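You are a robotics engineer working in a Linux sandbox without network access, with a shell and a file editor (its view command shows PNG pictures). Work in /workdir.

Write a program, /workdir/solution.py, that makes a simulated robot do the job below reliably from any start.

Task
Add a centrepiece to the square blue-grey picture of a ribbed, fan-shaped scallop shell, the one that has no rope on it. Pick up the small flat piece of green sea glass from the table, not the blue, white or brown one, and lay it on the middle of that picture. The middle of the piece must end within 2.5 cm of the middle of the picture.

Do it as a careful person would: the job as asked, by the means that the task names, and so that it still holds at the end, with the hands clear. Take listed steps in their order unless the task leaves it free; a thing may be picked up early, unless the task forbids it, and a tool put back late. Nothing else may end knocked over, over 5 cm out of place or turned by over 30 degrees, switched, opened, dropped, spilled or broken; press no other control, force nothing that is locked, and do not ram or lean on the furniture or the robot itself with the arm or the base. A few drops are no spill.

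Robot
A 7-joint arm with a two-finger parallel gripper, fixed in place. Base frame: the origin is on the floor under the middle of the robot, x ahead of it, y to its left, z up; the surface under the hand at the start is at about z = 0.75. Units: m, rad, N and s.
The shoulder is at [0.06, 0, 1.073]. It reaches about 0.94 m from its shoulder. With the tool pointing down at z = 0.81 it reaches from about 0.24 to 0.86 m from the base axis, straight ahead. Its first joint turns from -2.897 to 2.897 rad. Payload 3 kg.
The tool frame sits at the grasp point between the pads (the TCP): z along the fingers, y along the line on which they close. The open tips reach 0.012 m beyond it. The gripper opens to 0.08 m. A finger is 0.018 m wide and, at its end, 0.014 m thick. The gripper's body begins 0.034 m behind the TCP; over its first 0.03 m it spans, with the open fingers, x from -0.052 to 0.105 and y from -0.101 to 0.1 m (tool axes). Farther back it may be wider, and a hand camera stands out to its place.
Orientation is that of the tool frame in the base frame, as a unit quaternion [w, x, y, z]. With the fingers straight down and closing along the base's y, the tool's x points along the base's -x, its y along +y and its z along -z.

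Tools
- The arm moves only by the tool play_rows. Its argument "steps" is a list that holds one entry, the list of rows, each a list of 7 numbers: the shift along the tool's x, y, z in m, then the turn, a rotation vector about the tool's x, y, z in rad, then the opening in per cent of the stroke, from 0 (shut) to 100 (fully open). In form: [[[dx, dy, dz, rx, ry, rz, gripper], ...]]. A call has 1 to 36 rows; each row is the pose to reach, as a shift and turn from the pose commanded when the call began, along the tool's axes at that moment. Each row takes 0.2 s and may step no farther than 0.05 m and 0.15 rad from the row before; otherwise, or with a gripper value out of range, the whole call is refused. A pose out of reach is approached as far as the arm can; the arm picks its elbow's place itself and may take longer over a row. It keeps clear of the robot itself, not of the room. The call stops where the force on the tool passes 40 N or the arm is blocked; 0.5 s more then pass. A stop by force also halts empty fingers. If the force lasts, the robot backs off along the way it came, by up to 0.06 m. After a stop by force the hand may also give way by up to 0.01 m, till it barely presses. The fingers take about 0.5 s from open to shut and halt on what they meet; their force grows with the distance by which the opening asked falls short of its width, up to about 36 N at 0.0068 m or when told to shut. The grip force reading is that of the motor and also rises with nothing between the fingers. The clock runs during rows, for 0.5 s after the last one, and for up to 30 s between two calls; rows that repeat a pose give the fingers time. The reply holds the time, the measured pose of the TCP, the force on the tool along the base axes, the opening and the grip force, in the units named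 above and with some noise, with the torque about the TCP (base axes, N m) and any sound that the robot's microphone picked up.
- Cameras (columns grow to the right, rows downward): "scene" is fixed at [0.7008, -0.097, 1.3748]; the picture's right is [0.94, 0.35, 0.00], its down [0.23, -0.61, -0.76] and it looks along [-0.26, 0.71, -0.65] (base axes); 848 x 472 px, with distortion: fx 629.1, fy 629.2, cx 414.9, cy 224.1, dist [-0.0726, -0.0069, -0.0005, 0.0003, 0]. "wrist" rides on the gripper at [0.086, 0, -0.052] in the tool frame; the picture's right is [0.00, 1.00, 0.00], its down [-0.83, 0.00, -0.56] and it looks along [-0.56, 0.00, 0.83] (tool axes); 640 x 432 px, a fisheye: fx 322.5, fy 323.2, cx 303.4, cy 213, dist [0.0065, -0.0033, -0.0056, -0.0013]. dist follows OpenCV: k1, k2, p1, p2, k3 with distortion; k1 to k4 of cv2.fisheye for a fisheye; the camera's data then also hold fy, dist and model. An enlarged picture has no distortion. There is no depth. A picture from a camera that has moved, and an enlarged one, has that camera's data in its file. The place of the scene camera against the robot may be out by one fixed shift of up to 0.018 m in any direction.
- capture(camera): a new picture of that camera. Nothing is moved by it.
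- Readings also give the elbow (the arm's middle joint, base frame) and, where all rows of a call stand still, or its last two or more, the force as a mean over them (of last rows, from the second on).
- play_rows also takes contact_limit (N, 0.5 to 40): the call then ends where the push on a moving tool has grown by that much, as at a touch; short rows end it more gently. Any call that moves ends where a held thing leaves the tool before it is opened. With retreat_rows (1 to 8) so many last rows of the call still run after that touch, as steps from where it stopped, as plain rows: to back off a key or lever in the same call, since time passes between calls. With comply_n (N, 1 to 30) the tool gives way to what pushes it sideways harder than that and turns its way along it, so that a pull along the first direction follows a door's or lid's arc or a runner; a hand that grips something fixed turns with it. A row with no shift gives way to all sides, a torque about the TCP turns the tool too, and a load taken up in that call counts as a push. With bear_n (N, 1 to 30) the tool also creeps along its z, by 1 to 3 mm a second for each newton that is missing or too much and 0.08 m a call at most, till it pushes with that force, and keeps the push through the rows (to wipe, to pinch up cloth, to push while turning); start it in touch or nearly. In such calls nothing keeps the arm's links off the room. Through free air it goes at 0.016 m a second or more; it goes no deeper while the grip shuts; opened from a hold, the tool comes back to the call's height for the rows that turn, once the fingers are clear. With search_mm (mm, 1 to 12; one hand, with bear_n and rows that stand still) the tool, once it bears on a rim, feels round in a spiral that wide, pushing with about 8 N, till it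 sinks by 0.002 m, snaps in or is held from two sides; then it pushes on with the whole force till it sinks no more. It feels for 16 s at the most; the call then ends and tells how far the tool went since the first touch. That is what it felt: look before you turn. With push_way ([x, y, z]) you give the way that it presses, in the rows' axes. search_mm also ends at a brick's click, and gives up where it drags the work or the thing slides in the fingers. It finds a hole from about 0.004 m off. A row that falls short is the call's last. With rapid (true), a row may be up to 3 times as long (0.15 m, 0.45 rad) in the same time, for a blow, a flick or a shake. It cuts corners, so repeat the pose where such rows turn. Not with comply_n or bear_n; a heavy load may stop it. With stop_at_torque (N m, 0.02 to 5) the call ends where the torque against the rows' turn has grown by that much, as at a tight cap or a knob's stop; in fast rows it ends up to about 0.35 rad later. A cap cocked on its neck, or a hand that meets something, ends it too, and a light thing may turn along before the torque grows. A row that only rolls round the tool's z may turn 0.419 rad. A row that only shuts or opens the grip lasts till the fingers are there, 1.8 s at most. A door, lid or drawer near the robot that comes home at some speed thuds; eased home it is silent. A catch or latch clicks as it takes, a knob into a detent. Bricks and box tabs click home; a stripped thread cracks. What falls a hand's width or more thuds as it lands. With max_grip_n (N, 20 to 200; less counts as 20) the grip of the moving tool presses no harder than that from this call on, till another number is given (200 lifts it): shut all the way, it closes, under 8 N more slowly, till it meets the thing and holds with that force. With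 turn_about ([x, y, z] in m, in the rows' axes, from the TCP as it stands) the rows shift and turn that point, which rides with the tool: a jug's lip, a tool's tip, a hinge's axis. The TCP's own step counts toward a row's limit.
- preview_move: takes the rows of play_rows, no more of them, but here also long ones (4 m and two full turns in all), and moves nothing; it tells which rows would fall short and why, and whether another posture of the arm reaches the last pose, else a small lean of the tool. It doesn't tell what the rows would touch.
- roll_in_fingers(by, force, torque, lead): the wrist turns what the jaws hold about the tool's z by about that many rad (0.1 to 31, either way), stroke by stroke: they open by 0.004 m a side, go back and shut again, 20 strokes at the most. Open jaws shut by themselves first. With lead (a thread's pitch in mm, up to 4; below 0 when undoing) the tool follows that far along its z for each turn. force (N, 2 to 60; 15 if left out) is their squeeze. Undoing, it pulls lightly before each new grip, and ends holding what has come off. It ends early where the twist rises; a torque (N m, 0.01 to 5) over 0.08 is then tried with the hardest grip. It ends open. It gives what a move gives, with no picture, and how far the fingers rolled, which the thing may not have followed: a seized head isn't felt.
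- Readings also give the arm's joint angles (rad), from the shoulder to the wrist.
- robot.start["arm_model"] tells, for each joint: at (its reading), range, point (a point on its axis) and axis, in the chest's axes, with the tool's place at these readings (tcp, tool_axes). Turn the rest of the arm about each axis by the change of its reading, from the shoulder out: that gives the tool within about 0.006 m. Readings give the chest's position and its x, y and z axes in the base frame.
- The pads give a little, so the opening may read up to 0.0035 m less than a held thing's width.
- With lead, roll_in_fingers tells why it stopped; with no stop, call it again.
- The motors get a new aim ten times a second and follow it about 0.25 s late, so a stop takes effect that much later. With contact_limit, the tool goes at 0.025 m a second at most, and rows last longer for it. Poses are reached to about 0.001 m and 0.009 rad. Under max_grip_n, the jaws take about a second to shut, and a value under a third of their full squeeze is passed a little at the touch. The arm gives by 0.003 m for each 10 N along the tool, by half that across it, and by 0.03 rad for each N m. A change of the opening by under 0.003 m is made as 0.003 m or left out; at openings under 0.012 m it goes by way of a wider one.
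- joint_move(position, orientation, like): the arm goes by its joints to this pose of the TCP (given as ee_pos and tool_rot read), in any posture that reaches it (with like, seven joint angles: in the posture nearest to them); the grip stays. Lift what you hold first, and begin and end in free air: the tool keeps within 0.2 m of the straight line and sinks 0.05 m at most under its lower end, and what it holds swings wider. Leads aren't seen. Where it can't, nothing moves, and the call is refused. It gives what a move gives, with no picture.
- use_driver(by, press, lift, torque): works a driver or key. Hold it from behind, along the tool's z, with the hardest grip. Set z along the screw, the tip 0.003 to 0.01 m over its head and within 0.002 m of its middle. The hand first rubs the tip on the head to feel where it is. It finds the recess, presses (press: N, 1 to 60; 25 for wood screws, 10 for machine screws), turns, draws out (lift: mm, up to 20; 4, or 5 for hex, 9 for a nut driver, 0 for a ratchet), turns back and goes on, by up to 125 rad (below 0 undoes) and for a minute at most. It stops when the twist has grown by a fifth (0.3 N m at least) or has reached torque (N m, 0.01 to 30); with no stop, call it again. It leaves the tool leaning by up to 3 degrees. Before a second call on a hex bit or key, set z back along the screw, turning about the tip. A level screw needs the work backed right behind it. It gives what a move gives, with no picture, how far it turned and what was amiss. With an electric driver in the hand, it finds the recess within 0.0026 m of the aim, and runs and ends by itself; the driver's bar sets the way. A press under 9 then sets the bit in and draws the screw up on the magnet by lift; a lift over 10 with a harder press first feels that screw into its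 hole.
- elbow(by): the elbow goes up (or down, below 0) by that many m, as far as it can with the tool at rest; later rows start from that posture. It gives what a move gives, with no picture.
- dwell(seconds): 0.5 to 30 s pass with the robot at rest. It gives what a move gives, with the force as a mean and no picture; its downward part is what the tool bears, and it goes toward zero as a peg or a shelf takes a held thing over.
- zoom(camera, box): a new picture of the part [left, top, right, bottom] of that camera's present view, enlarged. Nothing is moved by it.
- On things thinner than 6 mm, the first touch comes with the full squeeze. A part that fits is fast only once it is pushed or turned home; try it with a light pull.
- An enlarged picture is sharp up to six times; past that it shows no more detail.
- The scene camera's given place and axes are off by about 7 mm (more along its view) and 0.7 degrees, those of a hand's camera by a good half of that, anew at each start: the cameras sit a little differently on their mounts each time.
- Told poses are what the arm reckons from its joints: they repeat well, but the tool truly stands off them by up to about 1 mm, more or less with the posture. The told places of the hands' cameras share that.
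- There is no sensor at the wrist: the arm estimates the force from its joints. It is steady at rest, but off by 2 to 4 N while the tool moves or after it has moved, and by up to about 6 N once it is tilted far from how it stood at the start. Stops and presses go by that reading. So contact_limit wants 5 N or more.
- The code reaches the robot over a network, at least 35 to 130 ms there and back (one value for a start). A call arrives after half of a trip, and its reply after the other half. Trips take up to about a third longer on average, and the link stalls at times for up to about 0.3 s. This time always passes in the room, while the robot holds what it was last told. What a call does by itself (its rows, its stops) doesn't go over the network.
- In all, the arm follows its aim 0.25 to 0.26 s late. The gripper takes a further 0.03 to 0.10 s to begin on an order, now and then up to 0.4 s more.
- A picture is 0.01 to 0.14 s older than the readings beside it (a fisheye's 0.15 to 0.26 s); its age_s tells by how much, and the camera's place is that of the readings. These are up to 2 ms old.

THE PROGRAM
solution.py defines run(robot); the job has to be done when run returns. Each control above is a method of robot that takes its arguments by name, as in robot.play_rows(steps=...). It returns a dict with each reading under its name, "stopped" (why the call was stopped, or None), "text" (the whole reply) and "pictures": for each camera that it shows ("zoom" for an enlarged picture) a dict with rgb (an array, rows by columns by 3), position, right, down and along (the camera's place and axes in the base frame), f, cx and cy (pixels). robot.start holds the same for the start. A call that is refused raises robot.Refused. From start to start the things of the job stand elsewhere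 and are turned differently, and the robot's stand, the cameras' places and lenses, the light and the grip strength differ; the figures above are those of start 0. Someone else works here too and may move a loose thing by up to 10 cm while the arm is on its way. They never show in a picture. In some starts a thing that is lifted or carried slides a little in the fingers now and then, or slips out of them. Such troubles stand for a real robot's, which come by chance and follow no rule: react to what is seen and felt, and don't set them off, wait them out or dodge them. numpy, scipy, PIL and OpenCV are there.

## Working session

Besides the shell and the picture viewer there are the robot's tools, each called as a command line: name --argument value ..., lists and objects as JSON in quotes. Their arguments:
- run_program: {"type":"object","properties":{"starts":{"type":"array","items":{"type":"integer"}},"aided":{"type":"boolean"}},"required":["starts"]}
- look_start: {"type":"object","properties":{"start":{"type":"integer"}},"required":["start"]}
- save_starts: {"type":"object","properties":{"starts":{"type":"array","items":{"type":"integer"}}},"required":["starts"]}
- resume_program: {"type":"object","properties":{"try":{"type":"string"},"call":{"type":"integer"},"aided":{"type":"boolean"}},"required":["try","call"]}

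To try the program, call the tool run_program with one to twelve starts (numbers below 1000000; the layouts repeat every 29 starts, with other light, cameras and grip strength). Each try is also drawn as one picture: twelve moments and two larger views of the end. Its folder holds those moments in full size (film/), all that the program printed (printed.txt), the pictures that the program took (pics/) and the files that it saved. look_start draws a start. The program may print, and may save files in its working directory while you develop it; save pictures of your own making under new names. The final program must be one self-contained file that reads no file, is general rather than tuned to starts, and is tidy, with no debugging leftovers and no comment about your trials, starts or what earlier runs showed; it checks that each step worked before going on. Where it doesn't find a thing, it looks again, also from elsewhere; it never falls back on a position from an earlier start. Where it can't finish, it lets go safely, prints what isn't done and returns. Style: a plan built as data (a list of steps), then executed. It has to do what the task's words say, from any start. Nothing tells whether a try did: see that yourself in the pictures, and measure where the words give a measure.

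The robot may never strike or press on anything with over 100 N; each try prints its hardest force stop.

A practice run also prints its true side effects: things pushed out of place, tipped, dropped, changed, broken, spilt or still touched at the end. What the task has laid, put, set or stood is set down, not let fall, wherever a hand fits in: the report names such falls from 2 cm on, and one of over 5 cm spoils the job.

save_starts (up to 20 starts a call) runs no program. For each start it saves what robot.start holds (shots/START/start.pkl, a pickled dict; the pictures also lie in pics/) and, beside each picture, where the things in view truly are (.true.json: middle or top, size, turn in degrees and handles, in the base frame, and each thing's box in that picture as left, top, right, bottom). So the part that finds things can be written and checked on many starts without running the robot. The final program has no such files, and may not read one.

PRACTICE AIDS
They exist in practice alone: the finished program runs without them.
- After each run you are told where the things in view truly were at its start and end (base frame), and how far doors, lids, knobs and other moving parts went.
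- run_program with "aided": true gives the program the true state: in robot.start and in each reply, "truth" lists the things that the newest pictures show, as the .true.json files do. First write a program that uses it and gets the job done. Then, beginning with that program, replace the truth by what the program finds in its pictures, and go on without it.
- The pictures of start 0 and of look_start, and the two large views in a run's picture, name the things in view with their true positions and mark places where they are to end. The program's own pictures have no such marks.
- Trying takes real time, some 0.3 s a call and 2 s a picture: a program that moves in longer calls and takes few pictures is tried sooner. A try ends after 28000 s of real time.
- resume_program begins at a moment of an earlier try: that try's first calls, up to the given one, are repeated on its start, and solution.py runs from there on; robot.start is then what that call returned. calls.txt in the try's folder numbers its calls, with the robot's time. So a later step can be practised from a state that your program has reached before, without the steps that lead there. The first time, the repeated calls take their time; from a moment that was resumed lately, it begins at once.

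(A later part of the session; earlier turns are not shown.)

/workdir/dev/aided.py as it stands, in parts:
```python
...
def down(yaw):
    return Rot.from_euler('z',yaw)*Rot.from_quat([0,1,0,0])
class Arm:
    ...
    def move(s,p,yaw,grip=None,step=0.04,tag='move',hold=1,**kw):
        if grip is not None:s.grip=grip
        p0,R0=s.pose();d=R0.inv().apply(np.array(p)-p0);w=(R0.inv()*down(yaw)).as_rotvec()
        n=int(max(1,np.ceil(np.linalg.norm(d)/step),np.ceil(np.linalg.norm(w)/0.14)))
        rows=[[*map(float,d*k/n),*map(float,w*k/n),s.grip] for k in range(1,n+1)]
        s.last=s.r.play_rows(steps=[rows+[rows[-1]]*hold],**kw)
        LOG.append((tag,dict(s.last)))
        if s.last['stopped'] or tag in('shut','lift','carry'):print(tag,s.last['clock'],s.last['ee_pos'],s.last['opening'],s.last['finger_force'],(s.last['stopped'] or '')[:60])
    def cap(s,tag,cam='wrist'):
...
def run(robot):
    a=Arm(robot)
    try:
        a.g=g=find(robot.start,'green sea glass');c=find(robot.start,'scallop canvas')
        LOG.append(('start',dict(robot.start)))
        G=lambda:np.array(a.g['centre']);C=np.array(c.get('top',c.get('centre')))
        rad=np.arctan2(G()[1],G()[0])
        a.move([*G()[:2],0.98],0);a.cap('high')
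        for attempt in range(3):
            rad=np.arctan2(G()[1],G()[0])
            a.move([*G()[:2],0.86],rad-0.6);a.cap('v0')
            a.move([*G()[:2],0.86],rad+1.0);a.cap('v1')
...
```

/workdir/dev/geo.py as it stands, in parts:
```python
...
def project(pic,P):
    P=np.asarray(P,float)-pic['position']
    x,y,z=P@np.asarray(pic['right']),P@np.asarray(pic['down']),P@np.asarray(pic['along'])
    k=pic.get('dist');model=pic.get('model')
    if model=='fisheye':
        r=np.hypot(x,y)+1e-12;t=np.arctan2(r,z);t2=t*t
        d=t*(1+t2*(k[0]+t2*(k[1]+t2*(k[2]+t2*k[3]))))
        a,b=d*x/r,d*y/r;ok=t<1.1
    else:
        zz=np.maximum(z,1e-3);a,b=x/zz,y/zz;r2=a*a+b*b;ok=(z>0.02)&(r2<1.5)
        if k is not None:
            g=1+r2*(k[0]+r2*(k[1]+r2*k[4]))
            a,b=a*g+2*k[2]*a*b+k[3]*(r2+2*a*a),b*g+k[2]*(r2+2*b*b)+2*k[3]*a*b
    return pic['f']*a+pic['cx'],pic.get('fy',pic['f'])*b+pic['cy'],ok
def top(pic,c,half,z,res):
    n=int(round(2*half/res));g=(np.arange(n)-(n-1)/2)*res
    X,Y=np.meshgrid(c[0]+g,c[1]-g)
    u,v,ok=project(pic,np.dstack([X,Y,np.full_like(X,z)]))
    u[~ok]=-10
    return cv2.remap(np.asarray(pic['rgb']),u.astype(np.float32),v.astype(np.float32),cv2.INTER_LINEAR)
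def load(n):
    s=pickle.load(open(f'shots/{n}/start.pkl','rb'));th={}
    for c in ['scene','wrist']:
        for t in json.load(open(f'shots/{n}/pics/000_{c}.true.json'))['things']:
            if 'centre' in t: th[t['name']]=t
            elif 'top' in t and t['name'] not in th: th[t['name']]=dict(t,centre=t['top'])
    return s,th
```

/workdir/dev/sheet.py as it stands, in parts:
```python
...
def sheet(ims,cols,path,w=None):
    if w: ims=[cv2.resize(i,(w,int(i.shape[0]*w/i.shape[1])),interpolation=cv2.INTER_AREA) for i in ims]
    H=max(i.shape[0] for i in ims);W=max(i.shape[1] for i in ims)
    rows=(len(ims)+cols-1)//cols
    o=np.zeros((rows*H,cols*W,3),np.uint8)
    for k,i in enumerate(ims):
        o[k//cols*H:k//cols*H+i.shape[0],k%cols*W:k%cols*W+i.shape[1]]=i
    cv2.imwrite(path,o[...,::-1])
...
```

```bash
cd /workdir; cat >> dev/geo.py <<'E'
import glob
def logs(pat='runs/003_*'):
    out={}
    for d in sorted(glob.glob(pat),key=lambda d:int(d.split('start')[1])):
        out[int(d.split('start')[1])]=pickle.load(open(d+'/log.pkl','rb'))
    return out
def truth(r):
    th={}
    for t in r['truth']:
        if 'centre' in t: th[t['name']]=t
        elif 'top' in t and t['name'] not in th: th[t['name']]=dict(t,centre=t['top'])
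    return th
E
python3 -c "
import sys;sys.path.insert(0,'dev')
from geo import *;from sheet import sheet
L=logs();ims=[]
for n in [1,13,14]:
    k=0
    for t,r in L[n]:
        if 'wrist' in r['pictures'] and t in ('high','v0','pre','held','over','end','lost') and k<(8 if n==13 else 4) and not(n==1 and t in('high','held')) and not (n==13 and k>=6 and t not in ('pre','end')):
            im=r['pictures']['wrist']['rgb'].copy();cv2.putText(im,f'{n} {t}',(10,30),0,1,(255,0,0),2);ims.append(im);k+=1
sheet(ims,4,'dev/a.png',480)
for t,r in L[14]:
    if 'ee_pos' in r and t!='start': print(t,r['ee_pos'],r['joint angles'],r['text'].split('0.0, 1.0]]')[-1][:300])
" | head -20
```

```text
move [0.529, 0.6139, 0.9796] [0.927, 0.859, -0.016, 1.0, 0.012, 1.283, 0.913] 
move [0.5289, 0.6143, 0.8605] [0.901, 0.979, 0.028, 1.098, -0.028, 1.063, 0.667] 
move [0.5293, 0.6131, 0.8597] [0.742, 1.0, 0.29, 1.096, -0.281, 1.079, -0.826] 
move [0.5288, 0.6143, 0.8602] [0.883, 0.983, 0.058, 1.093, -0.047, 1.068, 0.572] 
move [0.5291, 0.6138, 0.7984] [0.888, 1.094, 0.051, 1.049, -0.056, 1.005, 0.576] 
move [0.5748, 0.616, 0.787] [0.864, 1.457, 0.047, 0.407, -0.051, 1.276, 0.478] 
touch [0.5756, 0.6152, 0.785] [0.862, 1.454, 0.047, 0.421, -0.051, 1.267, 0.476] 
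shut [0.577, 0.6149, 0.7849] [0.859, 1.435, 0.047, 0.457, -0.052, 1.246, 0.476] 
lift [0.5776, 0.6142, 0.7857] [0.86, 1.463, 0.047, 0.403, -0.051, 1.272, 0.475] 
move [0.5778, 0.6129, 0.9503] [0.864, 1.175, 0.012, 0.51, -0.005, 1.457, 0.447] 
move [0.5806, 0.6134, 0.9294] [0.864, 1.23, 0.005, 0.461, 0.002, 1.45, 0.49] 
move [0.5846, 0.613, 0.9084] [0.853, 1.265, 0.038, 0.452, -0.038, 1.421, 0.042] 
move [0.5843, 0.6127, 0.8999] [0.855, 1.227, 0.028, 0.543, -0.03, 1.368, 0.11] 
move [0.5868, 0.6133, 0.8662] [0.857, 1.297, 0.017, 0.501, -0.019, 1.337, 0.216] 
move [0.5873, 0.6124, 0.8477] [0.855, 1.361, 0.01, 0.433, -0.005, 1.342, 0.264] 
touch [0.5873, 0.6126, 0.8378] [0.857, 1.34, 0.009, 0.496, -0.003, 1.299, 0.278] 
shut [0.5883, 0.6124, 0.8386] [0.857, 1.354, 0.003, 0.466, 0.002, 1.311, 0.298] 
lift [0.5882, 0.6122, 0.8291] [0.86, 1.367, -0.003, 0.469, 0.0, 1.295, 0.342] 
move [0.5867, 0.6101, 0.9188] [0.862, 1.227, -0.012, 0.497, 0.016, 1.415, 0.407] 
move [0.5874, 0.6105, 0.9085] [0.862, 1.257, -0.016, 0.466, 0.019, 1.415, 0.45] 
```

View /workdir/dev/a.png

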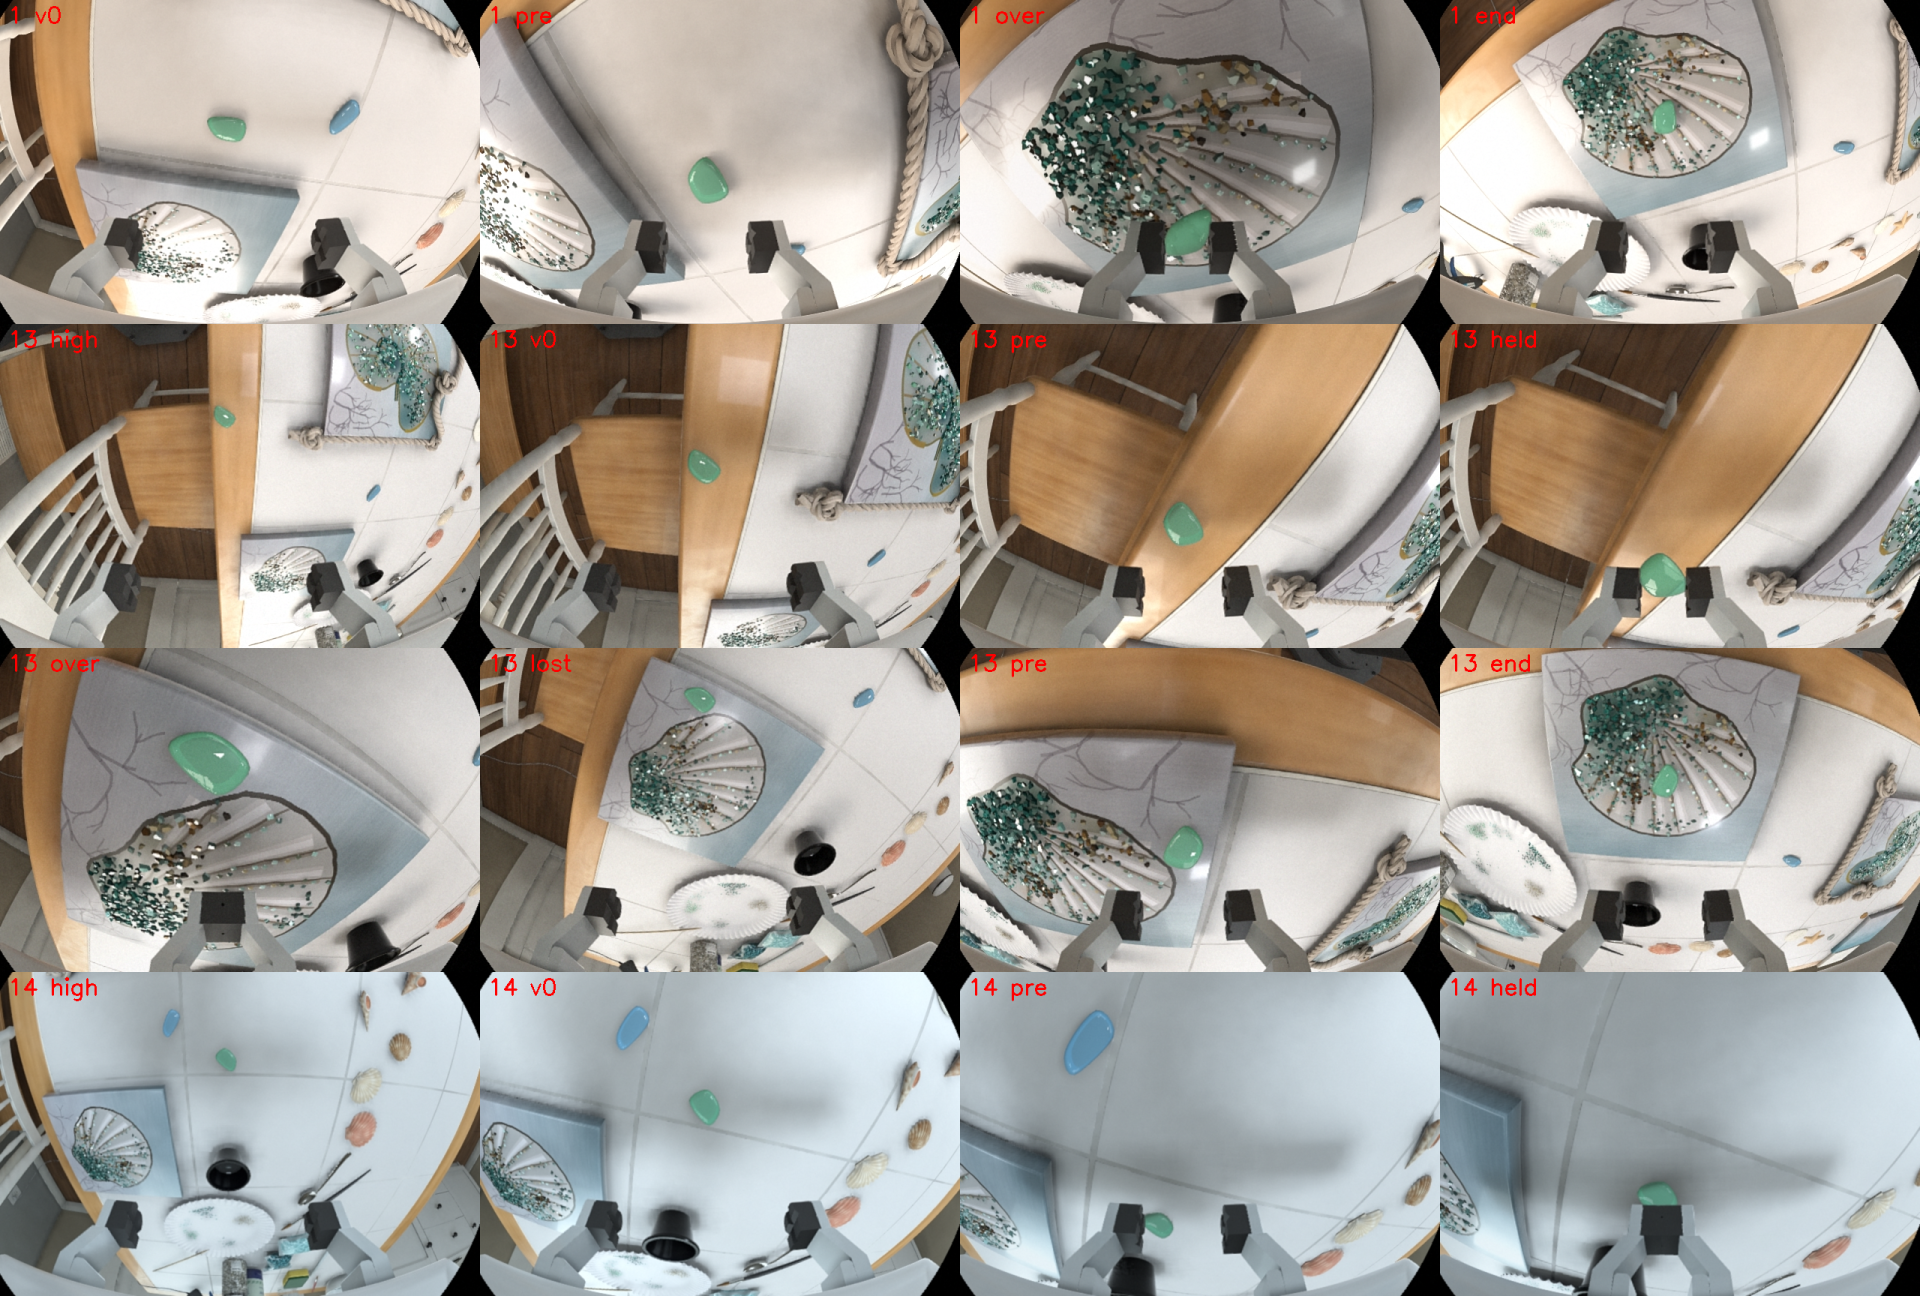

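```bash
cd /workdir; cat > dev/t2.py <<'E'
import sys;sys.path.insert(0,'dev')
from geo import *;from sheet import sheet
L=logs()
ims=[]
for n in L:
    for t,r in L[n]:
        if t=='end':
            th=truth(r);ims.append(top(r['pictures']['wrist'],th['scallop canvas']['centre'],0.125,0.767,0.00025))
ref=cv2.cvtColor(ims[-1],cv2.COLOR_RGB2GRAY).astype(np.float32)
def bp(g): 
    g=np.log(g+10);return cv2.GaussianBlur(g,(0,0),4)-cv2.GaussianBlur(g,(0,0),25)
acc=[];Ws=[]
mask=np.zeros((1000,1000),np.uint8);cv2.circle(mask,(500,500),400,255,-1)
for im in ims:
    g=cv2.cvtColor(im,cv2.COLOR_RGB2GRAY).astype(np.float32)
    a,b=bp(ref),bp(g)
    m=cv2.matchTemplate(b,a[150:850,150:850],cv2.TM_CCOEFF_NORMED);_,_,_,loc=cv2.minMaxLoc(m)
    W=np.array([[1,0,loc[0]-150],[0,1,loc[1]-150],[0,0,1]],np.float32)
    cc,W=cv2.findTransformECC(a,b,W,cv2.MOTION_HOMOGRAPHY,(3,80,1e-5),mask,1)
    Ws.append(W/W[2,2]);print(cc)
Wm=np.mean(Ws,0)
for im,W in zip(ims,Ws):
    acc.append(cv2.warpPerspective(im,W@np.linalg.inv(Wm),(1000,1000),flags=cv2.WARP_INVERSE_MAP|cv2.INTER_LINEAR))
avg=np.median(acc,0).astype(np.uint8);np.save('dev/avg.npy',avg)
o=avg.copy()
for k in range(-120,121,20):
    p=int(500+k*4);cv2.line(o,(p,0),(p,12),(255,0,0),1);cv2.putText(o,str(k),(p-10,28),0,0.45,(255,0,0),1);cv2.line(o,(0,p),(12,p),(255,0,0),1);cv2.putText(o,str(-k),(14,p+4),0,0.45,(255,0,0),1)
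cv2.rectangle(o,(500-408,500-408),(500+408,500+408),(255,0,0),1)
sheet([o],1,'dev/a.png')
E
python3 dev/t2.py
```

```text
0.7448884007423338
0.5956496857110156
0.6677566114416744
0.787176416379376
0.7132822410751746
0.8848218586653785
0.6628076474228952
0.7401060682593054
0.7488288434607024
0.6880412027507126
0.6182120066671151
1.0000000190553413
```

View /workdir/dev/a.png

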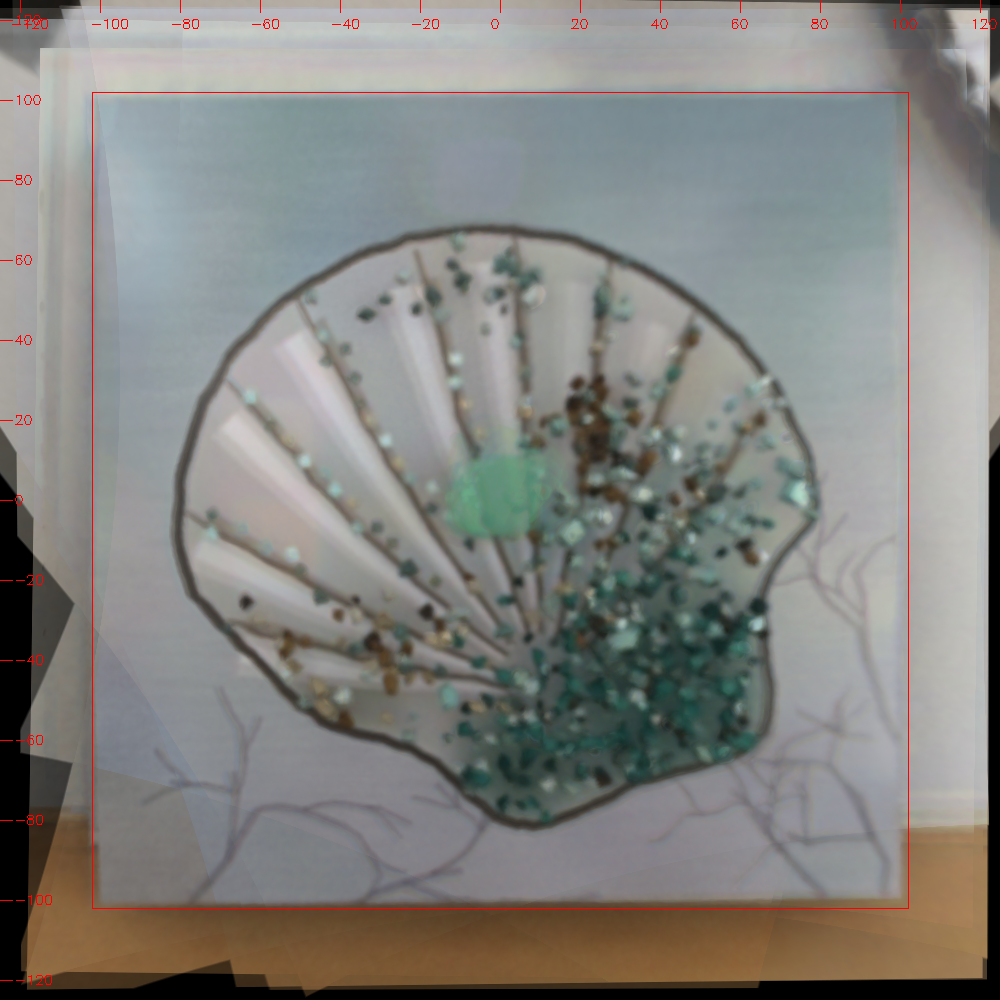

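save_starts --starts '[29,30,31,32,33,34,35,36,37,38,39,40,41,42,43,44,45,46,47,48]'

```text
shots/29: start.pkl, pics/000_scene.true.json, pics/000_wrist.true.json
shots/30: start.pkl, pics/000_scene.true.json, pics/000_wrist.true.json
shots/31: start.pkl, pics/000_scene.true.json, pics/000_wrist.true.json
shots/32: start.pkl, pics/000_scene.true.json, pics/000_wrist.true.json
shots/33: start.pkl, pics/000_scene.true.json, pics/000_wrist.true.json
shots/34: start.pkl, pics/000_scene.true.json, pics/000_wrist.true.json
shots/35: start.pkl, pics/000_scene.true.json, pics/000_wrist.true.json
shots/36: start.pkl, pics/000_scene.true.json, pics/000_wrist.true.json
shots/37: start.pkl, pics/000_scene.true.json, pics/000_wrist.true.json
shots/38: start.pkl, pics/000_scene.true.json, pics/000_wrist.true.json
shots/39: start.pkl, pics/000_scene.true.json, pics/000_wrist.true.json
shots/40: start.pkl, pics/000_scene.true.json, pics/000_wrist.true.json
shots/41: start.pkl, pics/000_scene.true.json, pics/000_wrist.true.json
shots/42: start.pkl, pics/000_scene.true.json, pics/000_wrist.true.json
shots/43: start.pkl, pics/000_scene.true.json, pics/000_wrist.true.json
shots/44: start.pkl, pics/000_scene.true.json, pics/000_wrist.true.json
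shots/45: start.pkl, pics/000_scene.true.json, pics/000_wrist.true.json
shots/46: start.pkl, pics/000_scene.true.json, pics/000_wrist.true.json
shots/47: start.pkl, pics/000_scene.true.json, pics/000_wrist.true.json
shots/48: start.pkl, pics/000_scene.true.json, pics/000_wrist.true.json
```

save_starts --starts '[58,59,60,61,62,63,64,65,66,67,68,69,70,71,72,73,74,75,76,77]'

```text
shots/58: start.pkl, pics/000_scene.true.json, pics/000_wrist.true.json
shots/59: start.pkl, pics/000_scene.true.json, pics/000_wrist.true.json
shots/60: start.pkl, pics/000_scene.true.json, pics/000_wrist.true.json
shots/61: start.pkl, pics/000_scene.true.json, pics/000_wrist.true.json
shots/62: start.pkl, pics/000_scene.true.json, pics/000_wrist.true.json
shots/63: start.pkl, pics/000_scene.true.json, pics/000_wrist.true.json
shots/64: start.pkl, pics/000_scene.true.json, pics/000_wrist.true.json
shots/65: start.pkl, pics/000_scene.true.json, pics/000_wrist.true.json
shots/66: start.pkl, pics/000_scene.true.json, pics/000_wrist.true.json
shots/67: start.pkl, pics/000_scene.true.json, pics/000_wrist.true.json
shots/68: start.pkl, pics/000_scene.true.json, pics/000_wrist.true.json
shots/69: start.pkl, pics/000_scene.true.json, pics/000_wrist.true.json
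shots/70: start.pkl, pics/000_scene.true.json, pics/000_wrist.true.json
shots/71: start.pkl, pics/000_scene.true.json, pics/000_wrist.true.json
shots/72: start.pkl, pics/000_scene.true.json, pics/000_wrist.true.json
shots/73: start.pkl, pics/000_scene.true.json, pics/000_wrist.true.json
shots/74: start.pkl, pics/000_scene.true.json, pics/000_wrist.true.json
shots/75: start.pkl, pics/000_scene.true.json, pics/000_wrist.true.json
shots/76: start.pkl, pics/000_scene.true.json, pics/000_wrist.true.json
shots/77: start.pkl, pics/000_scene.true.json, pics/000_wrist.true.json
```

```bash
cd /workdir; cat >> dev/geo.py <<'E'
def dataset():
    D=[]
    for n in sorted(int(p.split('/')[1]) for p in glob.glob('shots/*/start.pkl')):
        s,th=load(n)
        for c in ['scene','wrist']: D.append((f'{n}:{c}',s['pictures'][c],th,s))
    for n,L in logs().items():
        th={}
        for t,r in L:
            if r['pictures']: th={**th,**truth(r)}
            if t=='start':continue
            for c,p in r['pictures'].items(): D.append((f'{n}:{t}',p,th,r['state']))
    return D
E
cat > dev/t3.py <<'E'
import sys;sys.path.insert(0,'dev')
from geo import *;from sheet import sheet
np.set_printoptions(precision=2,suppress=True,linewidth=200)
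def white(rgb):
    px=rgb[::4,::4].reshape(-1,3).astype(float)+1
    l=px.mean(1);k=(px.max(1)/px.min(1)<1.3)&(px.max(1)<252)&(l>0.6*np.percentile(l,90))
    return np.median(px[k]/l[k,None],0)
rows={'green sea glass':[],'blue sea glass':[],'white sea glass':[]};W=[]
for name,p,th,s in dataset():
    w=white(p['rgb']);W.append(w)
    for key in rows:
        if key not in th:continue
        c=th[key]['centre'];im=top(p,c,0.045 if 'scene' in name else 0.02,c[2],0.001).astype(np.float32)
        if (im.sum(2)==0).mean()>0.01:continue
        L=np.log((cv2.GaussianBlur(im,(0,0),3)+1)/w);a=L[...,1]-L[...,0];b=L[...,1]-L[...,2]
        sc={'g':np.minimum(a,b*2),'b':-b,'w':a}[key[0]]
        i=np.unravel_index(np.argmax(sc),sc.shape);rows[key].append((a[i],b[i],L[i][1]))
        if key[0]=='g' and (a[i]<0.33 or b[i]<0.16):print(name,a[i],b[i],w)
print(np.percentile(W,[0,5,50,95,100],axis=0))
for k,v in rows.items():print(k,len(v));print(np.percentile(v,[0,2,10,50,90,98,100],axis=0).T)
avg=np.load('dev/avg.npy').astype(float);w=white(avg);L=np.log((avg+1)/w);z=L[650:740,620:740]
print('beads',np.percentile(z[...,1]-z[...,0],[5,50,95]),np.percentile(z[...,1]-z[...,2],[5,50,95]))
E
python3 dev/t3.py
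```

```text
0:scene 0.32535885949496013 0.14819178400161626 [1.02 0.98 1.  ]
2:scene 0.3463265246104781 0.15668042027045637 [0.97 1.01 1.02]
3:wrist 0.27438185840939244 0.14324836529149465 [1.07 1.01 0.93]
7:scene 0.3594650136940567 0.15834429987323606 [1.04 1.01 0.96]
7:wrist 0.3301457397180272 0.1424251516419348 [1.02 1.   0.98]
11:scene 0.37737078733586404 0.14815546612103514 [1.03 0.99 0.98]
12:wrist 0.34186642319539295 0.14275769170287855 [1.02 0.99 0.99]
13:scene 0.2945123706691355 0.1554833873774344 [1.01 1.01 0.98]
14:scene 0.3837012538933102 0.145480852747375 [1. 1. 1.]
14:wrist 0.4071304700655336 0.14917488324307104 [0.95 1.01 1.04]
16:wrist 0.4079700581554073 0.15926749380475336 [1. 1. 1.]
17:scene 0.39056369551035086 0.15857399789250692 [1.01 0.99 1.01]
17:wrist 0.3789207350946526 0.15503924483836506 [1.01 0.99 1.  ]
19:scene 0.37139448378938766 0.1512156600499619 [1.03 1.01 0.95]
31:scene 0.355845735595274 0.15807652217148682 [1.03 1.   0.97]
31:wrist 0.3509342109081164 0.1506657300171792 [1.03 1.   0.97]
32:scene 0.3977398491693016 0.14108159072317683 [0.98 1.   1.02]
32:wrist 0.40468412558268696 0.136260227494577 [0.96 1.01 1.03]
35:wrist 0.3935435093310531 0.1411960974456976 [0.98 1.02 1.  ]
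38:scene 0.3886905276872099 0.1544020750855406 [1.04 0.98 0.98]
38:wrist 0.3786065313195017 0.1460266807370969 [1.   0.99 1.01]
40:scene 0.40452545125513595 0.15267140006471358 [0.96 1.01 1.03]
40:wrist 0.40374857865184666 0.12098440022948775 [0.99 1.01 1.  ]
41:wrist 0.36061946194911343 0.14236187145178292 [1. 1. 1.]
43:wrist 0.28440298502654304 0.13404678674731496 [1.   1.01 1.  ]
44:wrist 0.3828309458679584 0.15125645470620608 [1.01 1.02 0.97]
45:wrist 0.3328174578868275 0.15235885988030873 [1.02 1.   0.98]
46:scene 0.3812476266047007 0.14895445748963088 [0.98 0.99 1.03]
58:wrist 0.3238813354372301 0.15061263859217444 [1.05 1.01 0.95]
59:wrist 0.35235106317352205 0.15915943653687226 [1.02 1.   0.98]
60:scene 0.3516598242356208 0.1523400263649588 [0.98 1.01 1.01]
61:wrist 0.364747825026174 0.15836334661315465 [0.97 1.02 1.01]
64:wrist 0.3821338334366935 0.1423776800708536 [1.01 1.01 0.98]
67:scene 0.37180479206187034 0.1572110787189036 [0.98 1.   1.02]
69:scene 0.37709373329727924 0.1556065301160423 [1.03 0.99 0.98]
69:wrist 0.3723966519185229 0.156827314391899 [1.01 1.   0.99]
70:scene 0.3491976389037994 0.1562286222549094 [1.03 1.02 0.95]
71:scene 0.3256330669772627 0.19902235732485174 [1.02 1.01 0.96]
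72:scene 0.36742894810472837 0.15004436436504864 [1.04 1.01 0.96]
72:wrist 0.3473766569102974 0.1542625773118349 [1.04 1.02 0.95]
74:wrist 0.35373333030675536 0.15121025216834472 [1.05 1.01 0.95]
77:scene 0.36879737930782497 0.1578408935426605 [1. 1. 1.]
11:high 0.380155502891089 0.15466249105608654 [0.98 0.99 1.03]
11:lost 0.3750385983035702 0.1587574217975254 [0.98 0.99 1.03]
12:end 0.18763811818220066 0.1065840962252338 [1.02 0.99 0.99]
14:high 0.39765742942962046 0.15689221810823994 [0.95 1.01 1.04]
14:v1 0.3912076814675878 0.15700869770886072 [0.95 1.01 1.04]
14:endscene 0.3791301621298384 0.14304015547060178 [1. 1. 1.]
[[0.95 0.98 0.9 ]
 [0.95 0.99 0.92]
 [1.02 1.   0.98]
 [1.07 1.02 1.04]
 [1.1  1.03 1.07]]
green sea glass 245
[[0.19 0.33 0.35 0.39 0.48 0.5  0.51]
 [0.11 0.14 0.15 0.17 0.21 0.23 0.23]
 [4.71 4.83 4.88 5.01 5.15 5.24 5.29]]
blue sea glass 183
[[-0.01  0.07  0.26  0.29  0.33  0.34  0.35]
 [-0.17 -0.17 -0.16 -0.14 -0.13 -0.05  0.  ]
 [ 4.67  4.73  4.87  5.01  5.15  5.32  5.53]]
white sea glass 7
[[0.03 0.04 0.04 0.04 0.04 0.05 0.05]
 [0.   0.   0.   0.01 0.02 0.02 0.02]
 [5.03 5.04 5.04 5.14 5.18 5.19 5.19]]
beads [0.17 0.37 0.73] [0.03 0.08 0.14]
```

```bash
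cd /workdir; cat > solution.py <<'E'
import numpy as np
from scipy.spatial.transform import Rotation as Rot
def rot(yaw,lean,b):
    return Rot.from_rotvec(lean*np.array([np.sin(b),-np.cos(b),0]))*Rot.from_euler('z',yaw)*Rot.from_quat([0,1,0,0])
def run(robot):
    s=robot.start;q=s['tool_rot'];p0=np.array(s['ee_pos']);R0=Rot.from_quat([q[1],q[2],q[3],q[0]])
    b=0.85
    def row(r,z,tw,lean):
        p=np.array([0.06+r*np.cos(b),r*np.sin(b),z])
        return [*map(float,R0.inv().apply(p-p0)),*map(float,(R0.inv()*rot(b+tw,lean,b)).as_rotvec()),100]
    print(rot(b,0.2,b).apply([0,0,1]))
    for lean in [0,0.1,0.2,0.3,0.4]:
        rs=np.arange(0.76,0.90,0.005)
        rep=robot.preview_move(steps=[[row(r,0.762,0,lean) for r in rs]])
        print(lean,{k:v for k,v in rep.items() if k!='text'} if lean==0 else '',rep['text'][:400])
    for tw in [-1,0,1,2]:
        rs=np.arange(0.36,0.19,-0.01)
        rep=robot.preview_move(steps=[[row(r,0.762,tw,0) for r in rs]])
        print('near',tw,rep['text'][:400])
    rep=robot.preview_move(steps=[[row(0.6,0.762,0,0)]]);print(rep)
E
```

```text
(no output)
```

run_program --starts '[0]' --aided true

```text
start 0: the program ran to its end; ended at 1 s after 10 calls; force stops 0; side effects: none; picture: runs/006_start0/film.png
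truly, at the start (base frame, m): green sea glass middle [0.476, 0.559, 0.753], turned 137.0 degrees; scallop canvas top [0.662, 0.384, 0.767], turned -180.0 degrees; nautilus picture middle [0.271, 0.459, 0.761], turned -177.0 degrees; blue sea glass middle [0.481, 0.5, 0.753], turned 180.0 degrees; hanging rope middle [0.338, 0.572, 0.772]; rope knot middle [0.277, 0.559, 0.78], turned 180.0 degrees; hanging rope middle [0.229, 0.603, 0.76]; scallop canvas middle [0.662, 0.384, 0.761], turned -180.0 degrees; black cup middle [0.682, 0.566, 0.772], turned 180.0 degrees; auger shell middle [0.452, 0.734, 0.757], turned -160.0 degrees; sand dollar middle [0.335, 0.75, 0.754], turned 180.0 degrees
truly, at the end (base frame, m): green sea glass middle [0.476, 0.559, 0.753], turned 137.0 degrees; scallop canvas top [0.662, 0.384, 0.767], turned -180.0 degrees; nautilus picture middle [0.271, 0.459, 0.761], turned -177.0 degrees; blue sea glass middle [0.481, 0.5, 0.753], turned 180.0 degrees; hanging rope middle [0.338, 0.572, 0.772]; rope knot middle [0.277, 0.559, 0.78], turned 180.0 degrees; hanging rope middle [0.229, 0.603, 0.76]; scallop canvas middle [0.662, 0.384, 0.761], turned -180.0 degrees; black cup middle [0.682, 0.566, 0.772], turned 180.0 degrees; auger shell middle [0.452, 0.734, 0.757], turned -160.0 degrees; sand dollar middle [0.335, 0.75, 0.754], turned 180.0 degrees
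(row 17: the arm is stretched; short by 0.005 m and 0.0 rad; no clear posture reaches the last pose from here)
0.3  would fall short: row 20, 21, 22, 23, 24, 25, 26, 27, 28, 29 (row 20: the arm is stretched; short by 0.004 m and 0.0 rad; no clear posture reaches the last pose from here)
0.4  would fall short: row 23, 24, 25, 26, 27, 28, 29 (row 23: the arm is stretched; short by 0.006 m and 0.0 rad; no clear posture reaches the last pose from here)
near -1 every row is in reach
near 0 would fall short: row 17 (row 17: joint 4, 6 at its end (1 is at the shoulder); short by 0.011 m and 0.0 rad; no clear posture reaches the last pose from here; it does with the tool turned by [-0.192, 0.175, 0.0] rad about the base axes)
near 1 every row is in reach
near 2 every row is in reach
{'stopped': None, 'text': 'every row is in reach', 'every row is in reach': '', 'truth': [{'name': 'green sea glass', 'centre': [0.476, 0.559, 0.753], 'size': [0.031, 0.022, 0.006], 'yaw': 137.0, 'tilt': 0, 'foot_top_z': [0.75, 0.756]}, {'name': 'scallop canvas', 'top': [0.662, 0.384, 0.767], 'size': [0.174, 0.174], 'yaw': -180.0}, {'name': 'nautilus picture', 'centre': [0.271, 0.459, 0.761], 'size': [0.251, 0.271, 0.024], 'yaw': -177.0, 'tilt': 0, 'foot_top_z': [0.749, 0.773]}, {'name': 'blue sea glass', 'centre': [0.481, 0.5, 0.753], 'size': [0.033, 0.021, 0.006], 'yaw': 180.0, 'tilt': 0, 'foot_top_z': [0.75, 0.756]}, {'name': 'hanging rope', 'centre': [0.338, 0.572, 0.772], 'corners': [[0.3, 0.551, 0.776], [0.374, 0.599, 0.759], [0.37, 0.6, 0.758], [0.293, 0.556, 0.777]], 'top_z': 0.778}, {'name': 'rope knot', 'centre': [0.277, 0.559, 0.78], 'size': [0.031, 0.034, 0.025], 'yaw': 180.0, 'tilt': 3, 'foot_top_z': [0.767, 0.793]}, {'name': 'hanging rope', 'centre': [0.229, 0.603, 0.76], 'corners': [[0.274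, 0.576, 0.775], [0.273, 0.599, 0.765], [0.163, 0.591, 0.758], [0.163, 0.591, 0.758]], 'top_z': 0.775}, {'name': 'scallop canvas', 'centre': [0.662, 0.384, 0.761], 'size': [0.204, 0.204, 0.021], 'yaw': -180.0, 'tilt': 0, 'foot_top_z': [0.75, 0.771]}, {'name': 'black cup', 'centre': [0.682, 0.566, 0.772], 'size': [0.056, 0.056, 0.044], 'yaw': 180.0, 'tilt': 0, 'foot_top_z': [0.75, 0.794]}, {'name': 'auger shell', 'centre': [0.452, 0.734, 0.757], 'size': [0.055, 0.015, 0.014], 'yaw': -160.0, 'tilt': 0, 'foot_top_z': [0.75, 0.764]}, {'name': 'sand dollar', 'centre': [0.335, 0.75, 0.754], 'size': [0.058, 0.057, 0.008], 'yaw': 180.0, 'tilt': 0, 'foot_top_z': [0.75, 0.758]}], 'pictures': {}}
```

```bash
cd /workdir; cat runs/004_start0/printed.txt | cut -c1-1200
```

```text
cat: runs/004_start0/printed.txt: No such file or directory
```

```bash
cd /workdir; head -6 runs/006_start0/printed.txt | sed 's/.truth.*pictures//' | cut -c1-600
```

```text
[ 0.13111841  0.14925638 -0.98006658]
0 {'stopped': None, 'would fall short': 'row 10, 11, 12, 13, 14, 15, 16, 17, 18, 19, 20, 21, 22, 23, 24, 25, 26, 27, 28, 29 (row 10: the arm is stretched; short by 0.005 m and 0.0 rad; no clear posture reaches the last pose from here)', ': {}} would fall short: row 10, 11, 12, 13, 14, 15, 16, 17, 18, 19, 20, 21, 22, 23, 24, 25, 26, 27, 28, 29 (row 10: the arm is stretched; short by 0.005 m and 0.0 rad; no clear posture reaches the last pose from here)
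0.1  would fall short: row 14, 15, 16, 17, 18, 19, 20, 21, 22, 23, 24, 25, 26, 27, 28, 29 (row 14: the arm is stretched; short by 0.007 m and 0.0 rad; no clear posture reaches the last pose from here)
0.2  would fall short: row 17, 18, 19, 20, 21, 22, 23, 24, 25, 26, 27, 28, 29 (row 17: the arm is stretched; short by 0.005 m and 0.0 rad; no clear posture reaches the last pose from here)
0.3  would fall short: row 20, 21, 22, 23, 24, 25, 26, 27, 28, 29 (row 20: the arm is stretched; short by 0.004 m and 0.0 rad; no clear posture reaches the last pose from here)
0.4  would fall short: row 23, 24, 25, 26, 27, 28, 29 (row 23: the arm is stretched; short by 0.006 m and 0.0 rad; no clear posture reaches the last pose from here)
```

```bash
cd /workdir; cat > solution.py <<'E'
"""Lay the green sea glass on the middle of the scallop picture.

The job is the list PLAN at the end of this file. Every step checks its own
result and, where that is bad, names the step from which to go on.
Lengths are in metres and angles in radians, in the robot's base frame.
"""
from collections import namedtuple

import cv2
import numpy as np
from scipy import ndimage, optimize
from scipy.spatial.transform import Rotation

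# The things of the job.
TABLE_Z = 0.75
PICTURE_Z = TABLE_Z + 0.017
GLASS_LENGTH, GLASS_WIDTH, GLASS_THICKNESS = 0.031, 0.022, 0.006
FLAT_THINGS_Z = TABLE_Z + 0.025       # pictures, rope and shells stay under this
CUP_Z, CUP_RADIUS = TABLE_Z + 0.044, 0.028
GOAL_RADIUS = 0.025

# The scallop's dark outline, about the middle of its square picture.
SCALLOP_CORNERS = 0.001 * np.array([
    (-2, 68), (16, 66), (31, 60), (48, 50), (61, 38), (71, 24), (77, 10), (79, -4),
    (71, -14), (66, -25), (67, -40), (67, -54), (63, -62), (48, -67), (34, -71),
    (20, -78), (8, -82), (-2, -79), (-12, -69), (-24, -62), (-42, -57), (-51, -50),
    (-66, -35), (-77, -22), (-80, -5), (-79, 10), (-75, 24), (-67, 37), (-51, 51),
    (-35, 61), (-20, 66)])
HINGE_BEADS = ((0.036, -0.050), 0.020)  # middle and radius of the heap of teal beads
BARE_FAN = ((-0.040, 0.012), 0.030)     # the same for the ribbed part with few beads

# The robot.
SHOULDER = np.array([0.06, 0.0, 1.073])
ARM_LENGTH = 0.719                      # shoulder to wrist, stretched
WRIST_BEHIND, WRIST_ASIDE = 0.207, 0.088
STROKE = 0.08
TIP, FINGER_WIDTH, FINGER_THICKNESS = 0.012, 0.018, 0.014
TWIST_RANGE = (-1.6, 3.2)               # turns of the hand that the last joint allows
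GRIP_N, TOUCH_N = 25, 6

# Heights of the tool.
SEARCH_Z = TABLE_Z + 0.28
LOOK_Z = TABLE_Z + 0.14
CARRY_Z = TABLE_Z + 0.05
HOVER = 0.038

Scallop = namedtuple("Scallop", "xy turn scale")
Glass = namedtuple("Glass", "xy z outline misfit")
Grasp = namedtuple("Grasp", "pose opening")


class StepFailed(Exception):
    """A step's own check found that it did not work."""


# ---------------------------------------------------------------- geometry

def unit(angle):
    return np.array([np.cos(angle), np.sin(angle)])


def turned(points, angle):
    c, s = unit(angle)
    return np.asarray(points) @ np.array([[c, s], [-s, c]])


def distance(a, b):
    return float(np.linalg.norm(np.subtract(a, b)))


def bearing(xy):
    return float(np.arctan2(xy[1] - SHOULDER[1], xy[0] - SHOULDER[0]))


def grid(xs, ys):
    return np.array([(x, y) for x in xs for y in ys])


def make_pose(xy, z, twist, lean=(0.0, 0.0)):
    """A pose is [x, y, z, yaw, lean x, lean y].

    At twist 0 the hand's camera is on the robot's side and looks outward.
    The lean is the way in which the fingers point off the vertical.
    """
    return np.array([xy[0], xy[1], z, bearing(xy) + twist, lean[0], lean[1]])


def rotation(pose):
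    lean = Rotation.from_rotvec([pose[5], -pose[4], 0.0])
    return lean * Rotation.from_euler("z", pose[3]) * Rotation.from_quat([0, 1, 0, 0])


def at_height(pose, z):
    return np.concatenate([pose[:2], [z], pose[3:]])


def shifted_to(pose, xy):
    """The same hold on another place: the hand swings round with the arm."""
    swing = bearing(xy) - bearing(pose)
    return np.array([xy[0], xy[1], pose[2], pose[3] + swing, *turned(pose[4:], swing)])


def spare_reach(pose):
    """By how much the arm could still stretch at this pose."""
    along = rotation(pose).apply([0, 0, 1])
    to_flange = pose[:3] - WRIST_BEHIND * along - SHOULDER
    axial = to_flange @ along
    radial = np.linalg.norm(to_flange - axial * along) - WRIST_ASIDE
    return ARM_LENGTH - float(np.hypot(axial, radial))


def within_reach(pose, most_lean=0.4):
    """The pose, leant outward and then drawn in as far as the arm needs."""
    pose, outward = pose.copy(), unit(bearing(pose))
    while spare_reach(pose) < 0.012 and np.hypot(*(pose[:2] - SHOULDER[:2])) > 0.4:
        if pose[4:] @ outward < most_lean:
            pose[4:] += 0.03 * outward
        else:
            pose[:2] -= 0.005 * outward
    return pose


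def tip_depth(pose):
    """How far the lowest corner of a fingertip lies under the tool's point."""
    lean = np.hypot(*pose[4:])
    return TIP * np.cos(lean) + FINGER_WIDTH / 2 * np.sin(lean)


# ------------------------------------------------------------------ seeing

class Photo:
    """A camera's picture, with its colours as logarithms relative to white."""

    def __init__(self, picture, shift=(0.0, 0.0, 0.0)):
        self.data = picture
        self.position = np.asarray(picture["position"]) + shift
        self.axes = np.array([picture[name] for name in ("right", "down", "along")])
        rgb = np.asarray(picture["rgb"], np.float32) + 2
        pixels = rgb[::4, ::4].reshape(-1, 3)
        light = pixels.mean(axis=1)
        neutral = ((pixels.max(axis=1) < 1.3 * pixels.min(axis=1)) & (pixels.max(axis=1) < 254)
                   & (light > 0.6 * np.percentile(light, 90)))
        white = np.median(pixels[neutral], axis=0) if neutral.sum() > 50 else np.full(3, 220.0)
        self.colours = np.log(rgb / white).astype(np.float32)

    def project(self, points):
        """Columns and rows of these points, and whether the picture shows them."""
        x, y, z = np.moveaxis((points - self.position) @ self.axes.T, -1, 0)
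        k = self.data.get("dist", np.zeros(5))
        off_axis = np.hypot(x, y) + 1e-9
        angle = np.arctan2(off_axis, z)
        if self.data.get("model") == "fisheye":
            gain = angle * np.polyval([k[3], k[2], k[1], k[0], 1], angle ** 2) / off_axis
            a, b = gain * x, gain * y
        else:
            a, b = x / np.maximum(z, 0.01), y / np.maximum(z, 0.01)
            r2 = a * a + b * b
            gain = np.polyval([k[4], k[1], k[0], 1], r2)
            a, b = (a * gain + 2 * k[2] * a * b + k[3] * (r2 + 2 * a * a),
                    b * gain + 2 * k[3] * a * b + k[2] * (r2 + 2 * b * b))
        u = self.data["f"] * a + self.data["cx"]
        v = self.data.get("fy", self.data["f"]) * b + self.data["cy"]
        rows, columns = self.colours.shape[:2]
        shown = (angle < 1.0) & (u >= 0) & (u <= columns - 1) & (v >= 0) & (v <= rows - 1)
        return np.clip(u, 0, columns - 1), np.clip(v, 0, rows - 1), shown

    def colours_at(self, points):
        """Colours at a two-dimensional array of points, and whether they are shown."""
        u, v, shown = self.project(points)
        colours = cv2.remap(self.colours, u.astype(np.float32), v.astype(np.float32),
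                            cv2.INTER_LINEAR)
        return colours * shown[..., None].astype(np.float32), shown


class TopView:
    """A square of a level plane, redrawn from a photo as seen from straight above."""

    def __init__(self, photo, centre, half, z, cell):
        steps = np.arange(-half, half, cell)
        self.origin, self.cell = np.asarray(centre[:2]) - half, cell
        x, y = np.meshgrid(centre[0] + steps, centre[1] + steps)
        self.colours, self.shown = photo.colours_at(np.dstack([x, y, np.full_like(x, z)]))

    def to_base(self, pixels):
        return self.origin + self.cell * np.asarray(pixels, float)

    def sample(self, image, points):
        columns, rows = ((points - self.origin) / self.cell).T
        return ndimage.map_coordinates(image, [rows, columns], output=float, order=1)

    def blur(self, image, sigma):
        return cv2.GaussianBlur(image.astype(np.float32), (0, 0), sigma / self.cell)

    def morph(self, image, operation, radius):
        size = 2 * max(1, round(radius / self.cell)) + 1
        disc = cv2.getStructuringElement(cv2.MORPH_ELLIPSE, (size, size))
        return cv2.morphologyEx(image, operation, disc)

    def dark_lines(self):
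        """From 0 to 1: how much darker a thin line is than both of its sides."""
        light = self.blur(self.colours.mean(axis=2), 0.0007)
        return np.clip(self.morph(light, cv2.MORPH_BLACKHAT, 0.004) / 0.3, 0, 1)

    def blobs(self, mask):
        """The convex outlines of a mask's blobs, with the share of each that is filled."""
        contours, _ = cv2.findContours(mask, cv2.RETR_EXTERNAL, cv2.CHAIN_APPROX_SIMPLE)
        for contour in contours:
            hull = cv2.convexHull(contour)
            moments = cv2.moments(hull)
            if moments["m00"] > 4:
                middle = self.to_base([moments["m10"] / moments["m00"],
                                       moments["m01"] / moments["m00"]])
                yield (middle, self.to_base(hull[:, 0]) - middle,
                       cv2.contourArea(contour) / moments["m00"])


def scallop_outline():
    """Points along the scallop's outline, and points on the plain paint just outside it."""
    corners = SCALLOP_CORNERS
    following = np.roll(corners, -1, axis=0)
    line = np.concatenate([corners + t * (following - corners) for t in (0.17, 0.5, 0.83)])
    along = np.tile(following - corners, (3, 1))
    outward = turned(along, np.pi / 2) / np.linalg.norm(along, axis=1, keepdims=True)
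    return line, line + 0.006 * outward


def disc_points(middle, radius):
    points = grid(*[np.arange(-radius, radius, 0.004)] * 2)
    return points[np.hypot(*points.T) < radius] + middle


def tealness(colours):
    return np.clip((colours[..., 1] - colours[..., 0] - 0.05) / 0.25, 0, 1)


def guess_scallops(photo, centre, half):
    """The likeliest places and turns of a fan-shaped outline with beads at its hinge."""
    view = TopView(photo, centre, half + 0.09, PICTURE_Z, 0.002)
    lines, teal = (view.blur(image, 0.003)[::2, ::2].copy()
                   for image in (view.dark_lines(), tealness(view.colours)))
    cell, size = 2 * view.cell, 51

    def stencil(wanted, unwanted, turn):
        kernel = np.zeros((size, size), np.float32)
        for points, sign in ((wanted, 1), (unwanted, -1)):
            columns, rows = np.round(turned(points, turn) / cell).astype(int).T + size // 2
            np.add.at(kernel, (rows, columns), sign / len(points))
        return kernel

    outline, beads = scallop_outline(), (disc_points(*HINGE_BEADS), disc_points(*BARE_FAN))
    turns = np.radians(np.arange(0, 360, 10))
    scores = np.array([cv2.filter2D(lines, -1, stencil(*outline, turn))
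                       + 0.2 * cv2.filter2D(teal, -1, stencil(*beads, turn)) for turn in turns])
    peaks = np.argwhere(scores == ndimage.maximum_filter(scores, (7, 9, 9), mode="wrap"))
    peaks = peaks[np.argsort(-scores[tuple(peaks.T)])[:5]]
    return [(view.to_base([2 * column, 2 * row]), turns[k]) for k, row, column in peaks]


def fit_scallop(photo, xy, turn):
    """Fit the outline from a guess. Gives the share of it that is truly there, too."""
    view = TopView(photo, xy, 0.125, PICTURE_Z, 0.001)
    lines, (line, outside) = view.dark_lines(), scallop_outline()

    def placed(points, fit):
        return xy + 0.01 * fit[:2] + (1 + 0.1 * fit[3]) * turned(points, turn + 0.1 * fit[2])

    def contrast(fit, image):
        return view.sample(image, placed(line, fit)) - view.sample(image, placed(outside, fit))

    fit = np.zeros(4)
    for sigma in (0.003, 0.0012):
        image = view.blur(lines, sigma)
        simplex = fit + np.vstack([np.zeros(4), 100 * sigma * np.eye(4)])
        fit = optimize.minimize(lambda f: -contrast(f, image).mean(), fit, method="Nelder-Mead",
                                options={"initial_simplex": simplex, "xatol": 0.005}).x
    shown = view.sample(view.shown.astype(np.float32), placed(outside, fit)) > 0.99
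    present = np.sum(shown & (contrast(fit, lines) > 0.3)) / max(shown.sum(), 0.8 * len(line))
    hinge, fan = (view.sample(tealness(view.colours), placed(disc_points(*zone), fit)).mean()
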